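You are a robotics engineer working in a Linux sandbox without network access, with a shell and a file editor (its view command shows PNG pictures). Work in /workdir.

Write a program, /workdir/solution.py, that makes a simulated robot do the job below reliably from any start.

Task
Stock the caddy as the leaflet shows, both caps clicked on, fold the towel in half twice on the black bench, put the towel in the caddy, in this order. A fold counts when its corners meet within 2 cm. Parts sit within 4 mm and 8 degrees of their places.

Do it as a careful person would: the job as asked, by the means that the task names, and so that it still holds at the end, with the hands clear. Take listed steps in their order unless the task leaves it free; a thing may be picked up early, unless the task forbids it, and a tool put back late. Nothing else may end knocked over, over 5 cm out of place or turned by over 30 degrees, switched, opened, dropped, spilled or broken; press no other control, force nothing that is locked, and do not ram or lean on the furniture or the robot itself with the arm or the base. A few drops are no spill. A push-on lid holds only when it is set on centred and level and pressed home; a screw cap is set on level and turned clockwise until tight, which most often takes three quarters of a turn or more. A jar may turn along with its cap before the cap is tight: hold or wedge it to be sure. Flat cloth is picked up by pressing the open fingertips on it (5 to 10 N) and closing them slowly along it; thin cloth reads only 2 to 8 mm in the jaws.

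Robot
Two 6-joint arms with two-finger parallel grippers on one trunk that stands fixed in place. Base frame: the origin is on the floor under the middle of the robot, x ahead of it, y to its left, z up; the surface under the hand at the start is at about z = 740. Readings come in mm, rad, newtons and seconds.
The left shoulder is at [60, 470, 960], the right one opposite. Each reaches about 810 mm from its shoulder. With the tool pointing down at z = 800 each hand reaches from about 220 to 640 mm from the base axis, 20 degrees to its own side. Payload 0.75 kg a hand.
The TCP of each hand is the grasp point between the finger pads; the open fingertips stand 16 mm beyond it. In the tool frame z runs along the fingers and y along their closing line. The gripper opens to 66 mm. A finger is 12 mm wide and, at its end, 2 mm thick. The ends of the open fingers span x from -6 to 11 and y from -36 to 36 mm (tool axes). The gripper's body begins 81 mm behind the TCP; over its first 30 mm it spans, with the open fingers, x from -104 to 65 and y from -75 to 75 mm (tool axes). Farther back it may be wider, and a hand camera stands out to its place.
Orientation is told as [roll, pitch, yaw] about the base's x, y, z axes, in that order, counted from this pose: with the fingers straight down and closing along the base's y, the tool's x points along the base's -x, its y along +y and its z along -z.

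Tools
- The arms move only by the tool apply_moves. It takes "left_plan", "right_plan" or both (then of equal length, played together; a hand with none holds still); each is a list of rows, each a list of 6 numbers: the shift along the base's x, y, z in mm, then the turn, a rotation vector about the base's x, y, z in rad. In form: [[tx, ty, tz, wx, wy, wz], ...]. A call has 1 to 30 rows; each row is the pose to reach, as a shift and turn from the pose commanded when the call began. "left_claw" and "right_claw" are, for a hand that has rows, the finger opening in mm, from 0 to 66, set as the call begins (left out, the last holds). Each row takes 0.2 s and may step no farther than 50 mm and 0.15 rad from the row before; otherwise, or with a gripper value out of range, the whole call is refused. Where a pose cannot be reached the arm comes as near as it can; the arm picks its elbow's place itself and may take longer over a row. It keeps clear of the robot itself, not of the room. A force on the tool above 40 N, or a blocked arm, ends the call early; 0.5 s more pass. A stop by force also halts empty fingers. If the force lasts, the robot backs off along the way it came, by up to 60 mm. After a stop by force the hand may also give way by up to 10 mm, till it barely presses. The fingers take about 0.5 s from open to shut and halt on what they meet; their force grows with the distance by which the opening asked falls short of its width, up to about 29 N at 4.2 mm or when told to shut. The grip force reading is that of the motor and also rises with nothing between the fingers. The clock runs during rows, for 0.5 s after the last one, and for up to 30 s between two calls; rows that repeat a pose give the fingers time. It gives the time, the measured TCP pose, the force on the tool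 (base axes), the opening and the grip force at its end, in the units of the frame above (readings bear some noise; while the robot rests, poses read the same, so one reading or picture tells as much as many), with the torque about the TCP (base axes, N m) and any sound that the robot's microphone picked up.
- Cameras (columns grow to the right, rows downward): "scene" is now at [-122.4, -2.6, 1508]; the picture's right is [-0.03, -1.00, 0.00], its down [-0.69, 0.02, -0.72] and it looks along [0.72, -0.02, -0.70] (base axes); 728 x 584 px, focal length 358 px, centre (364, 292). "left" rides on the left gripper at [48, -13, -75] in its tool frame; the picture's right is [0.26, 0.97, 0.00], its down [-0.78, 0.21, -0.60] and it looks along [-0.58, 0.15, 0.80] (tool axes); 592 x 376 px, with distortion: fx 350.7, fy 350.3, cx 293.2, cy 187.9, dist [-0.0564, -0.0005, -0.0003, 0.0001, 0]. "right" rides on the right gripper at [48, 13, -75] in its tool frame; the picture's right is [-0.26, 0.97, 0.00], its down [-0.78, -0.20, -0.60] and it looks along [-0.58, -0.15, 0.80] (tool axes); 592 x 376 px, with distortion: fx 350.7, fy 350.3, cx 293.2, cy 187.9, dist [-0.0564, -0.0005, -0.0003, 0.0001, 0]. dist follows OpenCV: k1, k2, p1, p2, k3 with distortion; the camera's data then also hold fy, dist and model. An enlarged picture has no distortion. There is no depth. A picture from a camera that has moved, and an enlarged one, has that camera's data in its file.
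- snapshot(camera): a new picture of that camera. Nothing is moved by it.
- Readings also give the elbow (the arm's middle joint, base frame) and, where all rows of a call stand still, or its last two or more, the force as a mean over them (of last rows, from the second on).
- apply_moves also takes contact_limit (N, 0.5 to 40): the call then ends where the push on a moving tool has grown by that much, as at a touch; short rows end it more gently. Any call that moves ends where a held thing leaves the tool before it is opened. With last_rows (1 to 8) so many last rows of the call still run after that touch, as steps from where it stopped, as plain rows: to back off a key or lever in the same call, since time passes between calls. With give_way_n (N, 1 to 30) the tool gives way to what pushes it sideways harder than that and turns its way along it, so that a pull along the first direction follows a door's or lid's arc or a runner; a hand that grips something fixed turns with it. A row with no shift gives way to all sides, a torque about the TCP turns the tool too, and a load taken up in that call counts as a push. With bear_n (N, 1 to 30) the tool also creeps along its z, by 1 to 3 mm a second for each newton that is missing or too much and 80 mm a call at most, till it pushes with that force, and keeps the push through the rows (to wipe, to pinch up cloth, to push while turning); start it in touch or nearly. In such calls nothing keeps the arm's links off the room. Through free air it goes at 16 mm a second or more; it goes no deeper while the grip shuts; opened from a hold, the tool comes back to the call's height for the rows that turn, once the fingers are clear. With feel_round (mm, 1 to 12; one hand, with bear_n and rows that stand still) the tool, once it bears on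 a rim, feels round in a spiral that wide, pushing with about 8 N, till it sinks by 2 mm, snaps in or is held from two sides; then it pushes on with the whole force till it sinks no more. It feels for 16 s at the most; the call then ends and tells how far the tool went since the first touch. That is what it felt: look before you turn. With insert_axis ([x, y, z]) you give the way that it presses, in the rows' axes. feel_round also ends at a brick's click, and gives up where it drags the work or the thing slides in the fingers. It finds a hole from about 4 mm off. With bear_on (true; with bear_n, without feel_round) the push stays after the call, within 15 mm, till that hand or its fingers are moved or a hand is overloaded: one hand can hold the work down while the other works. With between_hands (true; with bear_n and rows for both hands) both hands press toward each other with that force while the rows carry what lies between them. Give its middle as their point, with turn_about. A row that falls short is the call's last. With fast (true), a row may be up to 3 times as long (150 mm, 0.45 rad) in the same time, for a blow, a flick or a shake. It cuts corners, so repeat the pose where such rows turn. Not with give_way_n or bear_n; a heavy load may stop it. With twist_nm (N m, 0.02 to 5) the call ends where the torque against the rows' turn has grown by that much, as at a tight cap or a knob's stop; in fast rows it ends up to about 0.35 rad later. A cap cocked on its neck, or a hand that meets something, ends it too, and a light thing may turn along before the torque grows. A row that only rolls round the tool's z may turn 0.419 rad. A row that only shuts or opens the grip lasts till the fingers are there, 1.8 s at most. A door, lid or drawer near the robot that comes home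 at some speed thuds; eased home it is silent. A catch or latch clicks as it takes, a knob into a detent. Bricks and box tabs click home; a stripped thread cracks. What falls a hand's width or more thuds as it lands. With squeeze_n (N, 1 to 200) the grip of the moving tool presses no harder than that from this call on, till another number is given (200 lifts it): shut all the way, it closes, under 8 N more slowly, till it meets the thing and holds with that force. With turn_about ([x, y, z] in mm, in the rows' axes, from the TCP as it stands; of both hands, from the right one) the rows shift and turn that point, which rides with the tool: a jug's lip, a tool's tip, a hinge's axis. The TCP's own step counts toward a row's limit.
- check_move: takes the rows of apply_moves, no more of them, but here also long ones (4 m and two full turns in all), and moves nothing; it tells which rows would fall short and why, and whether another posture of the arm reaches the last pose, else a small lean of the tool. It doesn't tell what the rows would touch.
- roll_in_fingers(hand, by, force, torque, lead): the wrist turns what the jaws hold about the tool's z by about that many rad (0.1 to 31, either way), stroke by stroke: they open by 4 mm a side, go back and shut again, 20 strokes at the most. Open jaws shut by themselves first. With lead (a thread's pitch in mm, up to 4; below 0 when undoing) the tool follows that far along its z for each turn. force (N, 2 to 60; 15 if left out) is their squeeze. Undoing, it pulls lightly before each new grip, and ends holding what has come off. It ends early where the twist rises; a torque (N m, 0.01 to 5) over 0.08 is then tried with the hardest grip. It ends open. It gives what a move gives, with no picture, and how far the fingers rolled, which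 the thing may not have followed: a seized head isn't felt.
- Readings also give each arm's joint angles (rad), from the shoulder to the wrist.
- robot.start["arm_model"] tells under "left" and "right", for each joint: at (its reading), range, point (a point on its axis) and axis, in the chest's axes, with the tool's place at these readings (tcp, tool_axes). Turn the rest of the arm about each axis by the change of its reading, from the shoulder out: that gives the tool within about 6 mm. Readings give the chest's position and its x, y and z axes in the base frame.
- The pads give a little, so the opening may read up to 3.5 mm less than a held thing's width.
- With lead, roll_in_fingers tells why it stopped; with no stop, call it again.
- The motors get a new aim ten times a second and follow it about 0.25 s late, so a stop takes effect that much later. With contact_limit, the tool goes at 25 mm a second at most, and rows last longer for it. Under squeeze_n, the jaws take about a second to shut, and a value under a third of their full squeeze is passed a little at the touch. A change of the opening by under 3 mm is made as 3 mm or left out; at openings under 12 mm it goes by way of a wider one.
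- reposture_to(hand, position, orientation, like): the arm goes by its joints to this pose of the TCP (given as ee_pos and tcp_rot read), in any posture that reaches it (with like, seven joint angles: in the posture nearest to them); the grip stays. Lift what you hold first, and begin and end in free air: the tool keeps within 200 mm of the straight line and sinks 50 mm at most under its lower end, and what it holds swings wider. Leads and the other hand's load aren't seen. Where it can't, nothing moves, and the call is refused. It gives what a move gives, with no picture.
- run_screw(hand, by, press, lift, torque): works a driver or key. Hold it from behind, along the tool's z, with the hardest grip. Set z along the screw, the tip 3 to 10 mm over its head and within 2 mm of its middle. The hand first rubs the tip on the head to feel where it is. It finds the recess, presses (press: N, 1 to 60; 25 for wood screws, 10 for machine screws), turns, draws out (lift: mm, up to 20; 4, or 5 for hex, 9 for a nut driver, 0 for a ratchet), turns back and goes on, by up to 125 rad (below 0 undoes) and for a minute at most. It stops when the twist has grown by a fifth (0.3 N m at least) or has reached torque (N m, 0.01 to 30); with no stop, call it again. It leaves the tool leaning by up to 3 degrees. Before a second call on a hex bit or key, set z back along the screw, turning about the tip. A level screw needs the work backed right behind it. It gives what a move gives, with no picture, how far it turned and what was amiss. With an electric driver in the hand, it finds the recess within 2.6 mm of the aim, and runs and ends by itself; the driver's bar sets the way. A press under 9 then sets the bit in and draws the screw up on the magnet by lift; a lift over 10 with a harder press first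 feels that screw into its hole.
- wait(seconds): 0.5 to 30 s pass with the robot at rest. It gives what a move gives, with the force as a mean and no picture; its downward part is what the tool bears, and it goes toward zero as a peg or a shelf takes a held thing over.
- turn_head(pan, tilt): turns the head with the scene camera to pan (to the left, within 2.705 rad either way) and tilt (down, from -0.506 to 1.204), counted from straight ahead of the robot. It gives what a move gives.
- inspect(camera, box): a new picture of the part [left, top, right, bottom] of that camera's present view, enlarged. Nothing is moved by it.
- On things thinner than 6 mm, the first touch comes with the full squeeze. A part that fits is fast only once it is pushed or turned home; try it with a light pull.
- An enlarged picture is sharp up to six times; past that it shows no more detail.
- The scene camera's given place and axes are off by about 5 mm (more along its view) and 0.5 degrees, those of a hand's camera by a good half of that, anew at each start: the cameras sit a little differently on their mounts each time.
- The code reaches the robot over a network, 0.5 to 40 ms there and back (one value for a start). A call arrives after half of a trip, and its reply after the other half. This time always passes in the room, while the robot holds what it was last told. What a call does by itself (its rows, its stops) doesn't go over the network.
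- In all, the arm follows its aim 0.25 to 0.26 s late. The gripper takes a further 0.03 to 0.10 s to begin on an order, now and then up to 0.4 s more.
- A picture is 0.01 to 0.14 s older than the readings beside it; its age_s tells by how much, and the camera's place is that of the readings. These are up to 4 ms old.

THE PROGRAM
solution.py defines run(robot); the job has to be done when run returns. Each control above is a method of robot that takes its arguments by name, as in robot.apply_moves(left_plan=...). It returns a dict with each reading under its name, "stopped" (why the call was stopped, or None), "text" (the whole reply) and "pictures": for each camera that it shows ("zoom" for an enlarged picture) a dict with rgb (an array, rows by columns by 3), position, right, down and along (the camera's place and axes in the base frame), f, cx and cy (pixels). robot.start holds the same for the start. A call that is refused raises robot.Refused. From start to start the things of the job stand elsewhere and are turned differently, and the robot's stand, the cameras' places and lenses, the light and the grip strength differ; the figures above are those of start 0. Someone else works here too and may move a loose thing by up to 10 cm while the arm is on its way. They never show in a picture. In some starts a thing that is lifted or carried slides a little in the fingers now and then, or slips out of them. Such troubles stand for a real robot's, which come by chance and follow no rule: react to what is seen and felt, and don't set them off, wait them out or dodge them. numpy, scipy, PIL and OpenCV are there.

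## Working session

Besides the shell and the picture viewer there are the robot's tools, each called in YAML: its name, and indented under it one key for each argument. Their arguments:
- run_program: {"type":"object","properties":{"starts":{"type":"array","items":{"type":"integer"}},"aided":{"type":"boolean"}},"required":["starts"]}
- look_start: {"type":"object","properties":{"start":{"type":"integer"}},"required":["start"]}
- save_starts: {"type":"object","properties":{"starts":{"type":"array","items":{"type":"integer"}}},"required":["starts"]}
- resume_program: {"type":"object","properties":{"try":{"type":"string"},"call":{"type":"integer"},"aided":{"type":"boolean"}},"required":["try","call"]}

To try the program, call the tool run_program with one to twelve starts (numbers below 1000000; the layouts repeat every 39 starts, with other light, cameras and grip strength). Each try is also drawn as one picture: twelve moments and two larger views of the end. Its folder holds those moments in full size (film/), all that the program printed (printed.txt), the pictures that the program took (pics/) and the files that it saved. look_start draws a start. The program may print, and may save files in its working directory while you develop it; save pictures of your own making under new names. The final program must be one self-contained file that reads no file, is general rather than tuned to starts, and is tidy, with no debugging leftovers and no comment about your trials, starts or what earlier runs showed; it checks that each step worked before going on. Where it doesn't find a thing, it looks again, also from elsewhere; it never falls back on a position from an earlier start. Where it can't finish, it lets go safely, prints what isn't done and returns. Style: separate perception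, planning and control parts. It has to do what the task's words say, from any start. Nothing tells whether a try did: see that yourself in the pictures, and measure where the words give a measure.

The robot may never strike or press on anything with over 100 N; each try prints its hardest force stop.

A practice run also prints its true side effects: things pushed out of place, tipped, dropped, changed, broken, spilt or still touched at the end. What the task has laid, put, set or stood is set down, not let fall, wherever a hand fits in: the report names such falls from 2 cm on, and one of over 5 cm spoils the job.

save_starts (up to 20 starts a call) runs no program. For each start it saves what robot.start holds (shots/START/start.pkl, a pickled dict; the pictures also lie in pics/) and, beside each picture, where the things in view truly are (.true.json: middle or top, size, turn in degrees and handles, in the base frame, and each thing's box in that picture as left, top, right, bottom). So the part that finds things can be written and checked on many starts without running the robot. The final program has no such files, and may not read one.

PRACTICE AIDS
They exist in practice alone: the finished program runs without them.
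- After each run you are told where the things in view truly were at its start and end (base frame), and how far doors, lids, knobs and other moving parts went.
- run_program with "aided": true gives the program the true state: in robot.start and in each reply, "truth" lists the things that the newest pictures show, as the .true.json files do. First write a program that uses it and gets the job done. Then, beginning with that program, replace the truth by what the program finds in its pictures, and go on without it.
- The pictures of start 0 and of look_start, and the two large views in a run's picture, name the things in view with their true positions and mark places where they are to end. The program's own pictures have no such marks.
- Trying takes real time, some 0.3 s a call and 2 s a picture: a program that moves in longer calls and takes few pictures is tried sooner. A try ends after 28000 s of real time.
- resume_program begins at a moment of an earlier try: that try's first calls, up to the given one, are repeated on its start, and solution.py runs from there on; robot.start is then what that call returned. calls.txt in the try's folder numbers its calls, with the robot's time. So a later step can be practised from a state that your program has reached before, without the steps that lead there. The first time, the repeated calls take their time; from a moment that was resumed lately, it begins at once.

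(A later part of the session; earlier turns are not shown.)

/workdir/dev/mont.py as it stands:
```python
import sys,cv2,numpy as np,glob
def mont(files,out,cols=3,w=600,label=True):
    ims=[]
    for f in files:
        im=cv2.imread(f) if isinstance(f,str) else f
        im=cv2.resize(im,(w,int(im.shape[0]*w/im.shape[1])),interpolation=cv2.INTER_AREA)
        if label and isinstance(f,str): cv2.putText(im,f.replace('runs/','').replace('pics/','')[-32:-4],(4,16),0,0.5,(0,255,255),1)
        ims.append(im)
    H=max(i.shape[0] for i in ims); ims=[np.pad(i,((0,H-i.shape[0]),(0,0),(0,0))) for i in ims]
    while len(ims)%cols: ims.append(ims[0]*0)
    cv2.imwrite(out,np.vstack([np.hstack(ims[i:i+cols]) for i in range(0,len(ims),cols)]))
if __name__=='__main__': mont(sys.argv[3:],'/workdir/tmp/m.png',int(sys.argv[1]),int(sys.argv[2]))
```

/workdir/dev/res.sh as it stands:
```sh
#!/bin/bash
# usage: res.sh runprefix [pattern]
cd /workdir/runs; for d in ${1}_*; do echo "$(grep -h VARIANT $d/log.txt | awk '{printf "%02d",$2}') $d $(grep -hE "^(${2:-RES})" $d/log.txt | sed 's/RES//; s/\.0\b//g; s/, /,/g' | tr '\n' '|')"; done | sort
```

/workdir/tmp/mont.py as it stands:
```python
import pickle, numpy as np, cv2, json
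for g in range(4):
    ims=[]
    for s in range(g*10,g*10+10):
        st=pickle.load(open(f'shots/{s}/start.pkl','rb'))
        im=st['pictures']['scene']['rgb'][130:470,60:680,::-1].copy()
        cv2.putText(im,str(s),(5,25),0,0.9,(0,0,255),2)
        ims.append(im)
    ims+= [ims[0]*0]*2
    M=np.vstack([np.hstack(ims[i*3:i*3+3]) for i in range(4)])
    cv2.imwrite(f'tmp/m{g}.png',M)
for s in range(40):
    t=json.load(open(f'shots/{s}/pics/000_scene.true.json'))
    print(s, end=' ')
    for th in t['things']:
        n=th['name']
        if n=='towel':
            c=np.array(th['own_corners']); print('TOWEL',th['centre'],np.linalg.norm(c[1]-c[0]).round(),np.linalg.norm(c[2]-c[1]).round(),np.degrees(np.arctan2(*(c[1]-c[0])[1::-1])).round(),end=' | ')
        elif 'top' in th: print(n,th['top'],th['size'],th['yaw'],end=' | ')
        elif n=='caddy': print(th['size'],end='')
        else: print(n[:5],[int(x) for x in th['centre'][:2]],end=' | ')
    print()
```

run_program:
  starts: [23,62,101,140,179,218,257,296,335,374,413,452]
  aided: true

```text
start 23: the program ran to its end; ended at 143 s after 83 calls; force stops 0; side effects: none; picture: runs/032_start23/film.png
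truly, at the start (base frame, mm): round brush middle [291.0, 258.0, 768.0], turned -108.0 degrees; red tape roll middle [744.0, 230.0, 749.0], turned -55.0 degrees; blue tape roll middle [450.0, 245.0, 749.0], turned 56.0 degrees; waste bag roll middle [440.0, 438.0, 770.0], turned -33.0 degrees; peg cap middle [629.0, 247.0, 748.0], turned -99.0 degrees; peg cap middle [562.0, 209.0, 748.0], turned -4.0 degrees; towel middle [432.0, -39.0, 743.0], its own corners [[295.0, 180.0, 743.0], [267.0, -221.0, 743.0], [563.0, -251.0, 743.0], [590.0, 150.0, 743.0]], 100% lying open; black bench top [564.0, -30.0, 740.0], turned 0.0 degrees; caddy top [410.0, -375.0, 744.0], turned -90.0 degrees; caddy middle [448.0, -375.0, 790.0], turned -90.0 degrees
truly, at the end (base frame, mm): round brush middle [291.0, 258.0, 768.0], turned -108.0 degrees; red tape roll middle [744.0, 230.0, 749.0], turned -55.0 degrees; blue tape roll middle [403.0, 498.0, 749.0], turned 58.0 degrees; waste bag roll middle [436.0, 424.0, 770.0], turned -36.0 degrees; peg cap middle [629.0, 247.0, 748.0], turned -99.0 degrees; peg cap middle [478.0, 494.0, 748.0], turned -3.0 degrees; towel middle [418.0, 84.0, 760.0], its own corners [[501.0, -1.0, 764.0], [426.0, 44.0, 743.0], [473.0, 6.0, 743.0], [474.0, -16.0, 770.0]], 25% lying open; black bench top [564.0, -30.0, 740.0], turned 0.0 degrees; caddy top [410.0, -375.0, 744.0], turned -90.0 degrees; caddy middle [448.0, -375.0, 790.0], turned -90.0 degrees

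start 62: the program ran to its end; ended at 153 s after 90 calls; force stops 0; side effects: none; picture: runs/032_start62/film.png
truly, at the start (base frame, mm): round brush middle [291.0, 258.0, 768.0], turned -108.0 degrees; red tape roll middle [744.0, 230.0, 749.0], turned -55.0 degrees; blue tape roll middle [450.0, 245.0, 749.0], turned 56.0 degrees; waste bag roll middle [440.0, 438.0, 770.0], turned -33.0 degrees; peg cap middle [629.0, 247.0, 748.0], turned -99.0 degrees; peg cap middle [562.0, 209.0, 748.0], turned -4.0 degrees; towel middle [432.0, -39.0, 743.0], its own corners [[295.0, 180.0, 743.0], [267.0, -221.0, 743.0], [563.0, -251.0, 743.0], [590.0, 150.0, 743.0]], 100% lying open; black bench top [564.0, -30.0, 740.0], turned 0.0 degrees; caddy top [410.0, -375.0, 744.0], turned -90.0 degrees; caddy middle [448.0, -375.0, 790.0], turned -90.0 degrees; leaflet middle [750.0, -371.0, 873.0], turned -83.0 degrees
truly, at the end (base frame, mm): round brush middle [263.0, 246.0, 768.0], turned -82.0 degrees; red tape roll middle [744.0, 230.0, 749.0], turned -55.0 degrees; blue tape roll middle [458.0, 208.0, 749.0], turned 58.0 degrees; waste bag roll middle [439.0, 422.0, 770.0], turned -34.0 degrees; peg cap middle [629.0, 247.0, 748.0], turned -99.0 degrees; peg cap middle [477.0, 497.0, 748.0], turned -5.0 degrees; towel middle [410.0, 52.0, 762.0], its own corners [[455.0, -41.0, 743.0], [381.0, 44.0, 742.0], [449.0, 18.0, 743.0], [430.0, -37.0, 743.0]], 23% lying open; black bench top [564.0, -30.0, 740.0], turned 0.0 degrees; caddy top [410.0, -375.0, 744.0], turned -90.0 degrees; caddy middle [448.0, -375.0, 790.0], turned -90.0 degrees

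start 101: the program ran to its end; ended at 167 s after 96 calls; force stops 0; side effects: none; picture: runs/032_start101/film.png
truly, at the start (base frame, mm): round brush middle [291.0, 258.0, 768.0], turned -108.0 degrees; red tape roll middle [744.0, 230.0, 749.0], turned -55.0 degrees; blue tape roll middle [450.0, 245.0, 749.0], turned 56.0 degrees; waste bag roll middle [440.0, 438.0, 770.0], turned -33.0 degrees; peg cap middle [629.0, 247.0, 748.0], turned -99.0 degrees; peg cap middle [562.0, 209.0, 748.0], turned -4.0 degrees; towel middle [432.0, -39.0, 743.0], its own corners [[295.0, 180.0, 743.0], [267.0, -221.0, 743.0], [563.0, -251.0, 743.0], [590.0, 150.0, 743.0]], 100% lying open; black bench top [564.0, -30.0, 740.0], turned 0.0 degrees; caddy top [410.0, -375.0, 744.0], turned -90.0 degrees
truly, at the end (base frame, mm): round brush middle [287.0, 253.0, 768.0], turned -105.0 degrees; red tape roll middle [744.0, 230.0, 749.0], turned -55.0 degrees; blue tape roll middle [405.0, 493.0, 749.0], turned 57.0 degrees; waste bag roll middle [435.0, 422.0, 770.0], turned -36.0 degrees; peg cap middle [629.0, 247.0, 748.0], turned -99.0 degrees; peg cap middle [478.0, 495.0, 748.0], turned -4.0 degrees; towel middle [388.0, -378.0, 759.0], its own corners [[474.0, -311.0, 772.0], [471.0, -327.0, 747.0], [481.0, -312.0, 747.0], [493.0, -321.0, 772.0]], 26% lying open; black bench top [564.0, -30.0, 740.0], turned 0.0 degrees; caddy top [410.0, -375.0, 744.0], turned -90.0 degrees; caddy middle [447.0, -375.0, 790.0], turned -90.0 degrees

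start 140: the program ran to its end; ended at 135 s after 82 calls; force stops 0; side effects: none; picture: runs/032_start140/film.png
truly, at the start (base frame, mm): round brush middle [291.0, 258.0, 768.0], turned -108.0 degrees; red tape roll middle [744.0, 230.0, 749.0], turned -55.0 degrees; blue tape roll middle [450.0, 245.0, 749.0], turned 56.0 degrees; waste bag roll middle [440.0, 438.0, 770.0], turned -33.0 degrees; peg cap middle [629.0, 247.0, 748.0], turned -99.0 degrees; peg cap middle [562.0, 209.0, 748.0], turned -4.0 degrees; towel middle [432.0, -39.0, 743.0], its own corners [[295.0, 180.0, 743.0], [267.0, -221.0, 743.0], [563.0, -251.0, 743.0], [590.0, 150.0, 743.0]], 100% lying open; black bench top [564.0, -30.0, 740.0], turned 0.0 degrees; caddy top [410.0, -375.0, 744.0], turned -90.0 degrees; caddy middle [448.0, -375.0, 790.0], turned -90.0 degrees
truly, at the end (base frame, mm): round brush middle [291.0, 258.0, 768.0], turned -108.0 degrees; red tape roll middle [744.0, 230.0, 749.0], turned -55.0 degrees; blue tape roll middle [403.0, 497.0, 749.0], turned 58.0 degrees; waste bag roll middle [437.0, 422.0, 770.0], turned -36.0 degrees; peg cap middle [629.0, 247.0, 748.0], turned -99.0 degrees; peg cap middle [476.0, 495.0, 748.0], turned -5.0 degrees; towel middle [421.0, 58.0, 757.0], its own corners [[477.0, -36.0, 753.0], [457.0, 10.0, 743.0], [457.0, 3.0, 743.0], [465.0, -52.0, 745.0]], 25% lying open; black bench top [564.0, -30.0, 740.0], turned 0.0 degrees; caddy top [410.0, -375.0, 744.0], turned -90.0 degrees; caddy middle [448.0, -375.0, 790.0], turned -90.0 degrees

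start 179: the program ran to its end; ended at 169 s after 99 calls; force stops 0; side effects: none; picture: runs/032_start179/film.png
truly, at the start (base frame, mm): round brush middle [291.0, 258.0, 768.0], turned -108.0 degrees; red tape roll middle [744.0, 230.0, 749.0], turned -55.0 degrees; blue tape roll middle [450.0, 245.0, 749.0], turned 56.0 degrees; waste bag roll middle [440.0, 438.0, 770.0], turned -33.0 degrees; peg cap middle [629.0, 247.0, 748.0], turned -99.0 degrees; peg cap middle [562.0, 209.0, 748.0], turned -4.0 degrees; towel middle [432.0, -39.0, 743.0], its own corners [[295.0, 180.0, 743.0], [267.0, -221.0, 743.0], [563.0, -251.0, 743.0], [590.0, 150.0, 743.0]], 100% lying open; black bench top [564.0, -30.0, 740.0], turned 0.0 degrees; caddy top [410.0, -375.0, 744.0], turned -90.0 degrees; caddy middle [448.0, -375.0, 790.0], turned -90.0 degrees
truly, at the end (base frame, mm): round brush middle [291.0, 258.0, 768.0], turned -108.0 degrees; red tape roll middle [744.0, 230.0, 749.0], turned -55.0 degrees; blue tape roll middle [400.0, 500.0, 749.0], turned 55.0 degrees; waste bag roll middle [437.0, 425.0, 770.0], turned -35.0 degrees; peg cap middle [629.0, 247.0, 748.0], turned -99.0 degrees; peg cap middle [481.0, 503.0, 748.0], turned 3.0 degrees; towel middle [382.0, -383.0, 759.0], its own corners [[474.0, -312.0, 760.0], [479.0, -358.0, 748.0], [472.0, -311.0, 747.0], [488.0, -325.0, 756.0]], 26% lying open; black bench top [564.0, -30.0, 740.0], turned 0.0 degrees; caddy top [409.0, -375.0, 744.0], turned -90.0 degrees; caddy middle [447.0, -375.0, 790.0], turned -90.0 degrees

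start 218: the program ran to its end; ended at 141 s after 84 calls; force stops 0; side effects: none; picture: runs/032_start218/film.png
truly, at the start (base frame, mm): round brush middle [291.0, 258.0, 768.0], turned -108.0 degrees; red tape roll middle [744.0, 230.0, 749.0], turned -55.0 degrees; blue tape roll middle [450.0, 245.0, 749.0], turned 56.0 degrees; waste bag roll middle [440.0, 438.0, 770.0], turned -33.0 degrees; peg cap middle [629.0, 247.0, 748.0], turned -99.0 degrees; peg cap middle [562.0, 209.0, 748.0], turned -4.0 degrees; towel middle [432.0, -39.0, 743.0], its own corners [[295.0, 180.0, 743.0], [267.0, -221.0, 743.0], [563.0, -251.0, 743.0], [590.0, 150.0, 743.0]], 100% lying open; black bench top [564.0, -30.0, 740.0], turned 0.0 degrees; caddy top [410.0, -375.0, 744.0], turned -90.0 degrees; caddy middle [448.0, -375.0, 790.0], turned -90.0 degrees
truly, at the end (base frame, mm): round brush middle [289.0, 256.0, 768.0], turned -105.0 degrees; red tape roll middle [744.0, 230.0, 749.0], turned -55.0 degrees; blue tape roll middle [404.0, 496.0, 749.0], turned 57.0 degrees; waste bag roll middle [438.0, 423.0, 770.0], turned -36.0 degrees; peg cap middle [629.0, 247.0, 748.0], turned -99.0 degrees; peg cap middle [474.0, 497.0, 748.0], turned -5.0 degrees; towel middle [436.0, 62.0, 760.0], its own corners [[512.0, -24.0, 743.0], [454.0, 4.0, 743.0], [440.0, -36.0, 743.0], [460.0, -23.0, 750.0]], 24% lying open; black bench top [564.0, -30.0, 740.0], turned 0.0 degrees; caddy top [410.0, -375.0, 744.0], turned -90.0 degrees; caddy middle [448.0, -375.0, 790.0], turned -90.0 degrees

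start 257: the program ran to its end; ended at 153 s after 90 calls; force stops 0; side effects: none; picture: runs/032_start257/film.png
truly, at the start (base frame, mm): round brush middle [291.0, 258.0, 768.0], turned -108.0 degrees; red tape roll middle [744.0, 230.0, 749.0], turned -55.0 degrees; blue tape roll middle [450.0, 245.0, 749.0], turned 56.0 degrees; waste bag roll middle [440.0, 438.0, 770.0], turned -33.0 degrees; peg cap middle [629.0, 247.0, 748.0], turned -99.0 degrees; peg cap middle [562.0, 209.0, 748.0], turned -4.0 degrees; towel middle [432.0, -39.0, 743.0], its own corners [[295.0, 180.0, 743.0], [267.0, -221.0, 743.0], [563.0, -251.0, 743.0], [590.0, 150.0, 743.0]], 100% lying open; black bench top [564.0, -30.0, 740.0], turned 0.0 degrees; caddy top [410.0, -375.0, 744.0], turned -90.0 degrees; caddy middle [448.0, -375.0, 790.0], turned -90.0 degrees
truly, at the end (base frame, mm): round brush middle [291.0, 257.0, 768.0], turned -107.0 degrees; red tape roll middle [744.0, 230.0, 749.0], turned -55.0 degrees; blue tape roll middle [456.0, 191.0, 749.0], turned 51.0 degrees; waste bag roll middle [440.0, 416.0, 770.0], turned -35.0 degrees; peg cap middle [629.0, 247.0, 748.0], turned -99.0 degrees; peg cap middle [477.0, 496.0, 748.0], turned -7.0 degrees; towel middle [438.0, 52.0, 757.0], its own corners [[525.0, -12.0, 747.0], [473.0, 13.0, 746.0], [495.0, -20.0, 743.0], [517.0, -15.0, 745.0]], 26% lying open; black bench top [564.0, -30.0, 740.0], turned 0.0 degrees; caddy top [410.0, -375.0, 744.0], turned -90.0 degrees; caddy middle [448.0, -375.0, 790.0], turned -90.0 degrees

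start 296: the program ran to its end; ended at 143 s after 88 calls; force stops 0; side effects: none; picture: runs/032_start296/film.png
truly, at the start (base frame, mm): round brush middle [291.0, 258.0, 768.0], turned -108.0 degrees; red tape roll middle [744.0, 230.0, 749.0], turned -55.0 degrees; blue tape roll middle [450.0, 245.0, 749.0], turned 56.0 degrees; waste bag roll middle [440.0, 438.0, 770.0], turned -33.0 degrees; peg cap middle [629.0, 247.0, 748.0], turned -99.0 degrees; peg cap middle [562.0, 209.0, 748.0], turned -4.0 degrees; towel middle [432.0, -39.0, 743.0], its own corners [[295.0, 180.0, 743.0], [267.0, -221.0, 743.0], [563.0, -251.0, 743.0], [590.0, 150.0, 743.0]], 100% lying open; black bench top [564.0, -30.0, 740.0], turned 0.0 degrees; caddy top [410.0, -375.0, 744.0], turned -90.0 degrees; caddy middle [448.0, -375.0, 790.0], turned -90.0 degrees
truly, at the end (base frame, mm): round brush middle [291.0, 258.0, 768.0], turned -108.0 degrees; red tape roll middle [744.0, 230.0, 749.0], turned -55.0 degrees; blue tape roll middle [403.0, 495.0, 749.0], turned 57.0 degrees; waste bag roll middle [437.0, 423.0, 770.0], turned -39.0 degrees; peg cap middle [629.0, 247.0, 748.0], turned -99.0 degrees; peg cap middle [477.0, 495.0, 748.0], turned -5.0 degrees; towel middle [417.0, 69.0, 757.0], its own corners [[493.0, -4.0, 753.0], [456.0, -1.0, 743.0], [464.0, -38.0, 743.0], [473.0, -27.0, 752.0]], 25% lying open; black bench top [564.0, -30.0, 740.0], turned 0.0 degrees; caddy top [410.0, -375.0, 744.0], turned -90.0 degrees; caddy middle [448.0, -375.0, 790.0], turned -90.0 degrees

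start 335: the program ran to its end; ended at 136 s after 80 calls; force stops 0; side effects: none; picture: runs/032_start335/film.png
truly, at the start (base frame, mm): round brush middle [291.0, 258.0, 768.0], turned -108.0 degrees; red tape roll middle [744.0, 230.0, 749.0], turned -55.0 degrees; blue tape roll middle [450.0, 245.0, 749.0], turned 56.0 degrees; waste bag roll middle [440.0, 438.0, 770.0], turned -33.0 degrees; peg cap middle [629.0, 247.0, 748.0], turned -99.0 degrees; peg cap middle [562.0, 209.0, 748.0], turned -4.0 degrees; towel middle [432.0, -39.0, 743.0], its own corners [[295.0, 180.0, 743.0], [267.0, -221.0, 743.0], [563.0, -251.0, 743.0], [590.0, 150.0, 743.0]], 100% lying open; black bench top [564.0, -30.0, 740.0], turned 0.0 degrees; caddy top [410.0, -375.0, 744.0], turned -90.0 degrees; caddy middle [448.0, -375.0, 790.0], turned -90.0 degrees
truly, at the end (base frame, mm): round brush middle [291.0, 258.0, 768.0], turned -108.0 degrees; red tape roll middle [744.0, 230.0, 749.0], turned -55.0 degrees; blue tape roll middle [405.0, 494.0, 749.0], turned 57.0 degrees; waste bag roll middle [437.0, 425.0, 770.0], turned -36.0 degrees; peg cap middle [629.0, 247.0, 748.0], turned -99.0 degrees; peg cap middle [477.0, 494.0, 748.0], turned -8.0 degrees; towel middle [430.0, 88.0, 760.0], its own corners [[513.0, 7.0, 744.0], [473.0, 56.0, 743.0], [486.0, 25.0, 743.0], [494.0, 9.0, 745.0]], 23% lying open; black bench top [564.0, -30.0, 740.0], turned 0.0 degrees; caddy top [410.0, -375.0, 744.0], turned -90.0 degrees; caddy middle [448.0, -375.0, 790.0], turned -90.0 degrees

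start 374: the program ran to its end; ended at 181 s after 98 calls; force stops 0; side effects: none; picture: runs/032_start374/film.png
truly, at the start (base frame, mm): round brush middle [291.0, 258.0, 768.0], turned -108.0 degrees; red tape roll middle [744.0, 230.0, 749.0], turned -55.0 degrees; blue tape roll middle [450.0, 245.0, 749.0], turned 56.0 degrees; waste bag roll middle [440.0, 438.0, 770.0], turned -33.0 degrees; peg cap middle [629.0, 247.0, 748.0], turned -99.0 degrees; peg cap middle [562.0, 209.0, 748.0], turned -4.0 degrees; towel middle [432.0, -39.0, 743.0], its own corners [[295.0, 180.0, 743.0], [267.0, -221.0, 743.0], [563.0, -251.0, 743.0], [590.0, 150.0, 743.0]], 100% lying open; black bench top [564.0, -30.0, 740.0], turned 0.0 degrees; caddy top [410.0, -375.0, 744.0], turned -90.0 degrees; caddy middle [448.0, -375.0, 790.0], turned -90.0 degrees
truly, at the end (base frame, mm): round brush middle [291.0, 258.0, 768.0], turned -108.0 degrees; red tape roll middle [744.0, 230.0, 749.0], turned -55.0 degrees; blue tape roll middle [457.0, 193.0, 749.0], turned 57.0 degrees; waste bag roll middle [438.0, 423.0, 770.0], turned -36.0 degrees; peg cap middle [629.0, 247.0, 748.0], turned -99.0 degrees; peg cap middle [476.0, 495.0, 748.0], turned -5.0 degrees; towel middle [386.0, -376.0, 759.0], its own corners [[465.0, -307.0, 778.0], [473.0, -341.0, 747.0], [463.0, -322.0, 747.0], [490.0, -329.0, 783.0]], 25% lying open; black bench top [564.0, -30.0, 740.0], turned 0.0 degrees; caddy top [398.0, -375.0, 744.0], turned -90.0 degrees; caddy middle [436.0, -375.0, 790.0], turned -90.0 degrees

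start 413: the program ran to its end; ended at 141 s after 85 calls; force stops 0; side effects: none; picture: runs/032_start413/film.png
truly, at the start (base frame, mm): round brush middle [291.0, 258.0, 768.0], turned -108.0 degrees; red tape roll middle [744.0, 230.0, 749.0], turned -55.0 degrees; blue tape roll middle [450.0, 245.0, 749.0], turned 56.0 degrees; waste bag roll middle [440.0, 438.0, 770.0], turned -33.0 degrees; peg cap middle [629.0, 247.0, 748.0], turned -99.0 degrees; peg cap middle [562.0, 209.0, 748.0], turned -4.0 degrees; towel middle [432.0, -39.0, 743.0], its own corners [[295.0, 180.0, 743.0], [267.0, -221.0, 743.0], [563.0, -251.0, 743.0], [590.0, 150.0, 743.0]], 100% lying open; black bench top [564.0, -30.0, 740.0], turned 0.0 degrees; caddy top [410.0, -375.0, 744.0], turned -90.0 degrees; caddy middle [448.0, -375.0, 790.0], turned -90.0 degrees
truly, at the end (base frame, mm): round brush middle [266.0, 250.0, 768.0], turned -104.0 degrees; red tape roll middle [744.0, 230.0, 749.0], turned -55.0 degrees; blue tape roll middle [404.0, 493.0, 749.0], turned 56.0 degrees; waste bag roll middle [436.0, 422.0, 770.0], turned -37.0 degrees; peg cap middle [629.0, 247.0, 748.0], turned -99.0 degrees; peg cap middle [478.0, 496.0, 748.0], turned -3.0 degrees; towel middle [427.0, 53.0, 757.0], its own corners [[490.0, -45.0, 751.0], [447.0, -5.0, 743.0], [464.0, -24.0, 743.0], [464.0, -58.0, 751.0]], 26% lying open; black bench top [564.0, -30.0, 740.0], turned 0.0 degrees; caddy top [410.0, -375.0, 744.0], turned -90.0 degrees; caddy middle [448.0, -375.0, 790.0], turned -90.0 degrees

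start 452: the program ran to its end; ended at 165 s after 93 calls; force stops 0; side effects: none; picture: runs/032_start452/film.png
truly, at the start (base frame, mm): round brush middle [291.0, 258.0, 768.0], turned -108.0 degrees; red tape roll middle [744.0, 230.0, 749.0], turned -55.0 degrees; blue tape roll middle [450.0, 245.0, 749.0], turned 56.0 degrees; waste bag roll middle [440.0, 438.0, 770.0], turned -33.0 degrees; peg cap middle [629.0, 247.0, 748.0], turned -99.0 degrees; peg cap middle [562.0, 209.0, 748.0], turned -4.0 degrees; towel middle [432.0, -39.0, 743.0], its own corners [[295.0, 180.0, 743.0], [267.0, -221.0, 743.0], [563.0, -251.0, 743.0], [590.0, 150.0, 743.0]], 100% lying open; black bench top [564.0, -30.0, 740.0], turned 0.0 degrees; caddy top [410.0, -375.0, 744.0], turned -90.0 degrees; caddy middle [448.0, -375.0, 790.0], turned -90.0 degrees
truly, at the end (base frame, mm): round brush middle [287.0, 254.0, 768.0], turned -105.0 degrees; red tape roll middle [744.0, 230.0, 749.0], turned -55.0 degrees; blue tape roll middle [403.0, 495.0, 749.0], turned 58.0 degrees; waste bag roll middle [437.0, 423.0, 770.0], turned -37.0 degrees; peg cap middle [629.0, 247.0, 748.0], turned -99.0 degrees; peg cap middle [477.0, 496.0, 748.0], turned -5.0 degrees; towel middle [388.0, -381.0, 757.0], its own corners [[467.0, -292.0, 766.0], [466.0, -343.0, 746.0], [472.0, -316.0, 747.0], [493.0, -311.0, 768.0]], 29% lying open; black bench top [564.0, -30.0, 740.0], turned 0.0 degrees; caddy top [409.0, -375.0, 744.0], turned -90.0 degrees; caddy middle [446.0, -375.0, 790.0], turned -90.0 degrees
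```

```bash
cd /workdir && cat > dev/pm.sh <<'E'
#!/bin/bash
# dev/pm.sh RUN TAG out [cols width] : montage of zooms logged with TAG, ordered by variant
cd /workdir
for d in runs/$1_*; do v=$(grep -m1 VARIANT $d/log.txt | awk '{printf "%02d",$2}'); for n in $(grep "^$2" $d/log.txt | awk '{printf "%03d\n",$2}'); do echo $v $(ls $d/p/${n}_*.png); done; done | sort -s -k1,1 | cut -d' ' -f2 > tmp/l
python3 dev/mont.py ${4:-4} ${5:-400} $(cat tmp/l); cp tmp/m.png tmp/$3.png
E
chmod +x dev/pm.sh; dev/res.sh 032 | sed 's/| op [0-9.]* [0-9.]*|/|/; s/| land [^|]*|/|/'; dev/pm.sh 032 PIC2 m2; dev/pm.sh 032 PIC3 m3; dev/pm.sh 032 PICH mh
```

```text
00 032_start140  66 3 L 75| F1 [12,-11] [9,-9]| op 6.3| mv 20.2| F2 31 [[0,22],[9,-8],[9,9]]| op 9.5| T 63 [[22,-45],[0,-7],[11,-61]]|
01 032_start413  80 0 L 75 0| F1 [11,-13] [8,-10]| op 6.4| mv 6.67| F2 15 [[1,2],[8,-11],[11,-7]]| op 10.6| T 59 [[45,-37],[18,-18],[20,-52]]|
02 032_start296  72 8 L 75 60 18| F1 [8,-12] [9,-10]| op 7| mv 7.07| F2 33 [[4,23],[10,-9],[12,15]]| op 10.6| T 45 [[37,-2],[9,-37],[17,-26]]|
03 032_start23  66 3 L 75 0 0| F1 [7,-13] [5,-11]| op 5.9| mv 9.18| F2 14 [[0,3],[6,-10],[5,-10]]| op 11.5| T 87 [[77,-42],[49,-36],[51,-58]]|
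04 032_start257  80 0 L 75 25| F1 [12,-28] [38,-45]| op 6.2| mv 11.31| F2 67 [[60,-17],[41,-51],[67,-2]]| op 9.3| T 58 [[49,-30],[19,-35],[41,-32]]|
05 032_start62  72 8 L 75 40 15| F1 [8,-11] [6,-12]| op 7.1| mv 10.83| F2 15 [[5,5],[7,-10],[14,-4]]| op 12| T 113 [[76,-83],[69,-24],[51,-80]]|
06 032_start218  66 3 L 60| F1 [10,-14] [4,-13]| op 6| mv 12.26| F2 38 [[0,25],[3,-13],[8,13]]| op 9.2| T 73 [[60,-23],[-10,-41],[8,-26]]|
07 032_start335  80 0 L 75 44 56| F1 [9,-13] [7,-11]| op 6.2| mv 11.66| F2 27 [[5,17],[8,-10],[13,8]]| op 10.2| T 63 [[41,-48],[14,-31],[22,-47]]|
08 032_start179  72 8 W 75 5| F1 [8,-12] [7,-10]| op 7| mv 9.23| F2 21 [[-1,10],[8,-9],[6,-3]]| TW 23 [[3,12],[8,-10],[7,-3]]| op 11| T 48 [[46,6],[47,7],[33,-9]]|
09 032_start101  66 3 W 75 10| F1 [7,-10] [12,-11]| op 6.4| mv 8.71| F2 21 [[10,10],[13,-11],[17,-1]]| TW 23 [[12,11],[12,-12],[17,-3]]| op 9| T 23 [[16,-3],[15,-10],[6,-22]]|
10 032_start374  80 0 W 75 5 66 20| F1 [7,-12] [3,-12]| op 6.2| mv 12.3| F2 17 [[7,5],[4,-12],[14,-4]]| TW 20 [[10,7],[3,-12],[13,-4]]| op 13.3| T 35 [[34,8],[19,10],[12,-17]]|
11 032_start452  72 8 W 75 3 40| F1 [8,-12] [8,-10]| op 6.2| mv 13.51| F2 19 [[2,9],[9,-9],[9,-4]]| TW 20 [[4,9],[7,-11],[9,-5]]| op 10.8| T 51 [[51,-1],[27,-6],[32,-27]]|
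```

View /workdir/tmp/m3.png

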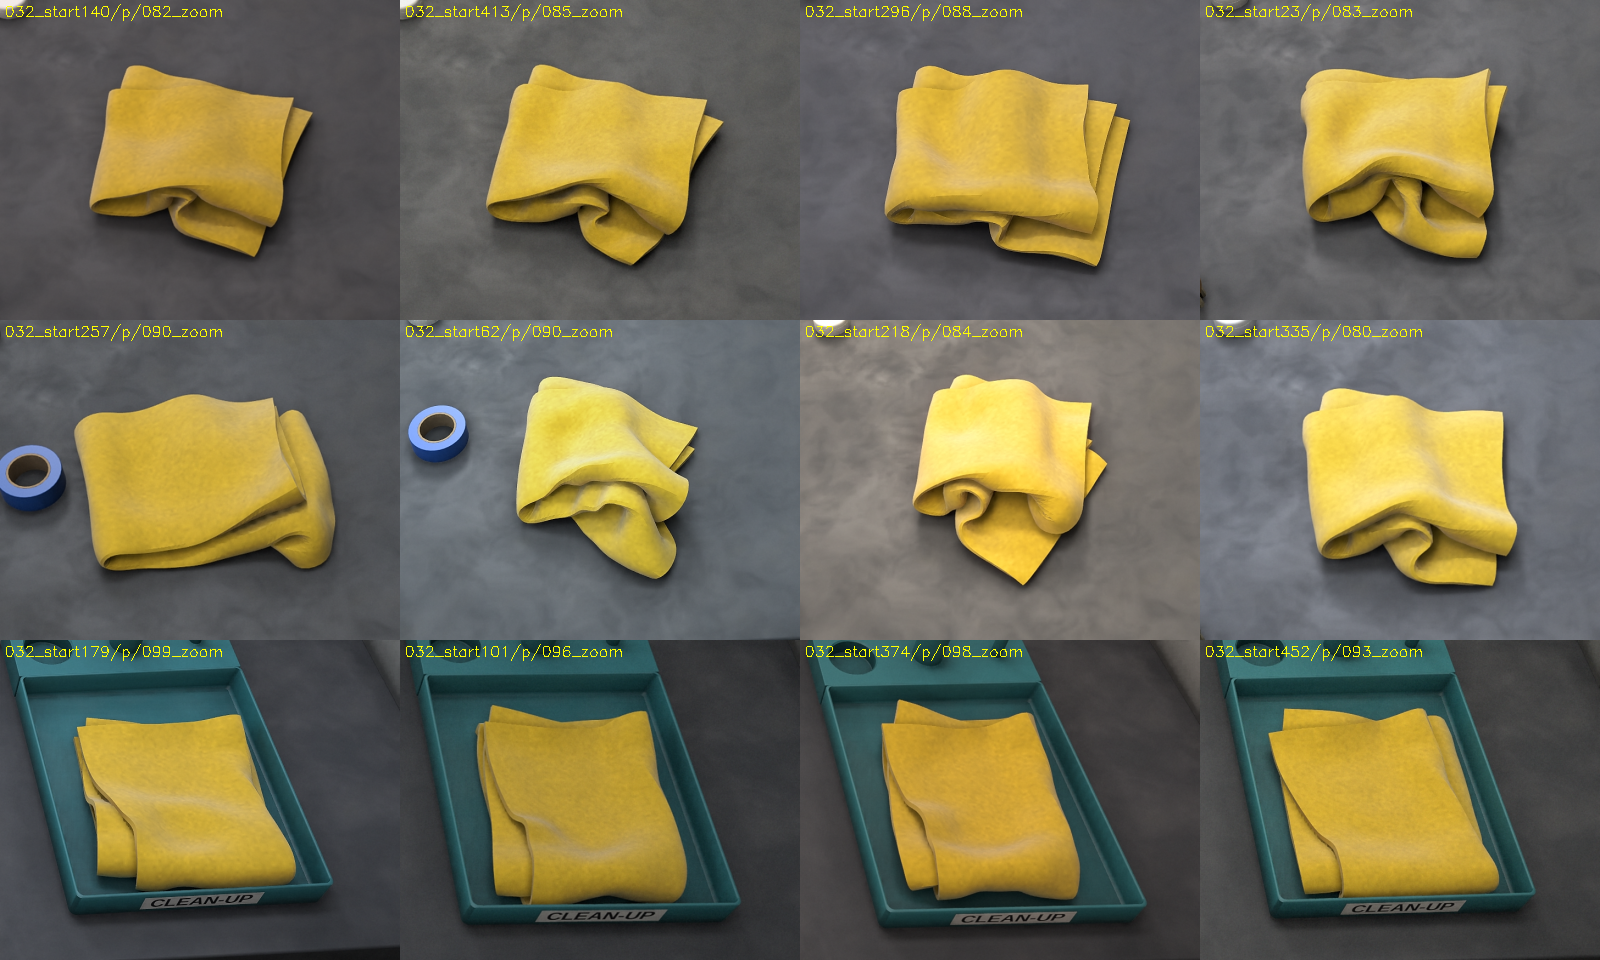

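View /workdir/tmp/mh.png

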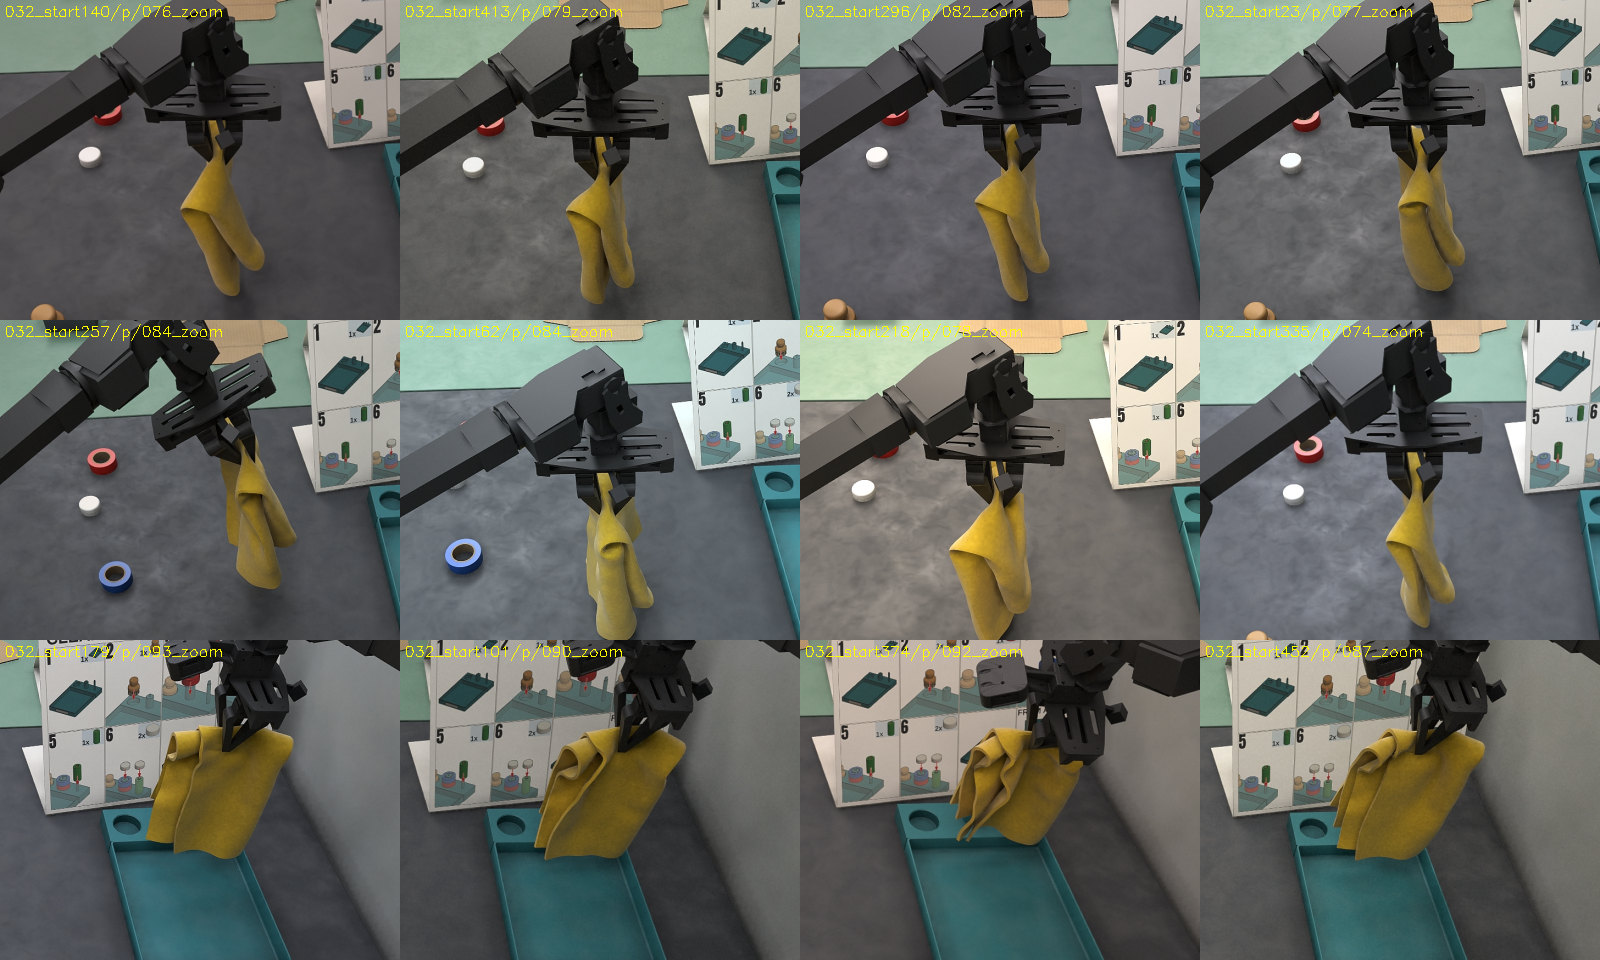

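```bash
cd /workdir
for s in 140 413 296 23 218 335 62 179; do echo == $s; sed -n '/RES F1/,/RES F2/p' runs/032_start$s/log.txt | grep -E "^(edge|pressed|towel|RES mv)|squeeze_n': (6|200)" | sed 's/corners.*true/true/; s/{.*//; s/F \[[^]]*\]//; s/\.0\b//g; s/, /,/g' ; grep -B3 "RES F1" runs/032_start$s/log.txt | grep towel | sed 's/corners.*true/true/; s/\.0\b//g; s/, /,/g'; done
```

```text
== 140
edge left [421.5,-47.7,752] d -13.17
edge left [417.8,337.1,752] d 6.37
pressed [0.51,0.56,-5.41]
 # 52 91.6 apply L [422.6,314.1,760.6]  op 14.4 
 # 53 92.5 apply L [422.9,314.3,760.8]  op 8.2 
towel [429.4,145.9,752] 402.2 156.5 0.45 true [[453,337,764],[482,-34,743],[491,-43,748],[476,324,797]]
RES mv 20.2
towel [431.7,34.7,764] 213.5 166.6 0.25 true [[479,-32,764],[479,-54,743],[488,-62,748],[488,-45,755]]
towel [429,125.8,752] 406.6 159 0.48 true [[469,344,743],[481,-56,743],[490,-65,748],[481,333,749]]
== 413
edge left [411.9,-58.1,752] d -15.64
edge left [414.2,319.7,752] d 6.4
pressed [2.23,-1.12,-4.81]
 # 56 95.4 apply L [423.7,292.6,760.4]  op 15.4 
 # 57 96.8 apply L [423.9,293,760.8]  op 8.3 
towel [435.8,128.3,752] 393.2 151 0.42 true [[466,327,756],[488,-61,743],[496,-71,748],[491,315,779]]
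RES mv 6.67
towel [432.3,33.3,764] 206.9 161.9 0.23 true [[489,-59,761],[488,-61,743],[496,-72,748],[499,-68,755]]
towel [431.8,124.6,752] 406.8 160.7 0.46 true [[483,331,743],[486,-70,743],[494,-80,748],[494,318,749]]
== 296
edge left [410.7,-44.8,752] d -16
edge left [407.6,332.4,752] d 3.73
pressed [0.92,0.97,-5.31]
 # 56 97 apply L [416,308.8,760.8]  op 13.3 
 # 57 97.9 apply L [416.7,309.3,760.7]  op 8.2 
towel [432.9,133.3,752] 401.8 151.3 0.44 true [[459,341,759],[479,-47,743],[488,-55,748],[480,332,778]]
RES mv 7.07
towel [430.4,24.6,764] 220.8 164.8 0.25 true [[483,-37,761],[479,-60,743],[489,-69,748],[491,-45,755]]
towel [428.3,126.1,752] 410.2 165.3 0.47 true [[472,343,743],[474,-57,743],[483,-67,748],[480,331,749]]
== 23
edge left [422.3,-48.6,752] d -14.15
edge left [418,330.5,752] d 2.81
pressed [0.32,1.17,-5.31]
 # 53 96.5 apply L [423.1,309.1,760.6]  op 13.6 
 # 54 97.4 apply L [423.5,309.9,760.7]  op 6.6 
towel [433.6,136.9,752] 405 151.4 0.44 true [[458,335,762],[489,-44,743],[495,-54,748],[481,324,789]]
RES mv 9.18
towel [431.8,36.6,764] 212 158.6 0.24 true [[489,-43,762],[489,-46,743],[495,-56,748],[494,-56,755]]
towel [432.5,127.7,752] 409.5 159.8 0.46 true [[474,342,743],[484,-58,743],[489,-69,748],[481,329,749]]
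== 218
edge left [435.3,-55.2,752] d -17.03
edge left [428.3,328.4,752] d 7.82
pressed [1.52,1.35,-5.41]
 # 54 95.7 apply L [438,304.6,761]  op 15.2 
 # 55 96.7 apply L [438.3,305.1,761.3]  op 6.8 
towel [431.3,134.8,752] 401.5 145.6 0.42 true [[474,329,764],[503,-48,743],[507,-61,747],[498,319,786]]
RES mv 12.26
towel [430.9,18.7,764] 220.9 156 0.25 true [[500,-51,762],[500,-76,743],[503,-89,747],[508,-63,755]]
towel [424.7,124.6,752] 407.5 153.7 0.44 true [[486,338,743],[501,-62,743],[505,-75,747],[496,324,749]]
== 335
edge left [412.6,-49.6,752] d -14.99
edge left [405.9,328.4,752] d 6.79
pressed [-0.46,1.01,-5.31]
 # 51 92.2 apply L [410.7,306.7,760.6]  op 14.4 
 # 52 93.1 apply L [410.7,307.5,760.9]  op 7 
towel [430.4,133.7,752] 392.8 150.8 0.42 true [[458,343,759],[490,-44,743],[498,-55,748],[479,333,776]]
RES mv 11.66
towel [433.7,29.2,764] 210.4 160.9 0.24 true [[494,-41,761],[489,-58,743],[497,-68,748],[502,-50,755]]
towel [432.6,125.6,752] 407.2 151.1 0.44 true [[478,340,743],[487,-60,743],[494,-71,748],[487,327,749]]
== 62
edge left [427.4,-62.9,752] d -17.69
edge left [415.3,309,752] d 4.44
pressed [1.07,-1.87,-4.91]
 # 60 107.6 apply L [423.6,281.3,760.5]  op 17.2 
 # 61 108.5 apply L [424.1,281.5,760.7]  op 10.7 
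towel [433.2,117.9,752] 370.9 158.6 0.4 true [[460,317,759],[499,-58,743],[506,-69,747],[480,309,781]]
RES mv 10.83
towel [426.7,35,764] 213 157.8 0.24 true [[504,-56,761],[499,-61,743],[506,-71,748],[513,-65,755]]
towel [432.3,126.2,752] 400.9 157.6 0.46 true [[483,321,743],[496,-73,743],[502,-85,747],[491,310,749]]
== 179
edge left [418.7,-47,752] d -13.33
edge left [414.7,332.2,752] d 11.88
pressed [1.33,-0.75,-5.21]
 # 56 97.8 apply L [419.7,307.9,761.1]  op 12.8 
 # 57 98.7 apply L [419.9,308.1,761.1]  op 8.4 
towel [433.4,135,752] 396.7 149.2 0.42 true [[456,338,755],[490,-43,743],[498,-53,748],[473,335,769]]
RES mv 9.23
towel [433.3,34.2,764] 208.1 155.8 0.23 true [[489,-37,761],[490,-47,743],[498,-56,748],[496,-50,755]]
towel [433.1,124.4,752] 400.6 157 0.44 true [[476,342,743],[486,-57,743],[493,-67,748],[484,330,749]]
```

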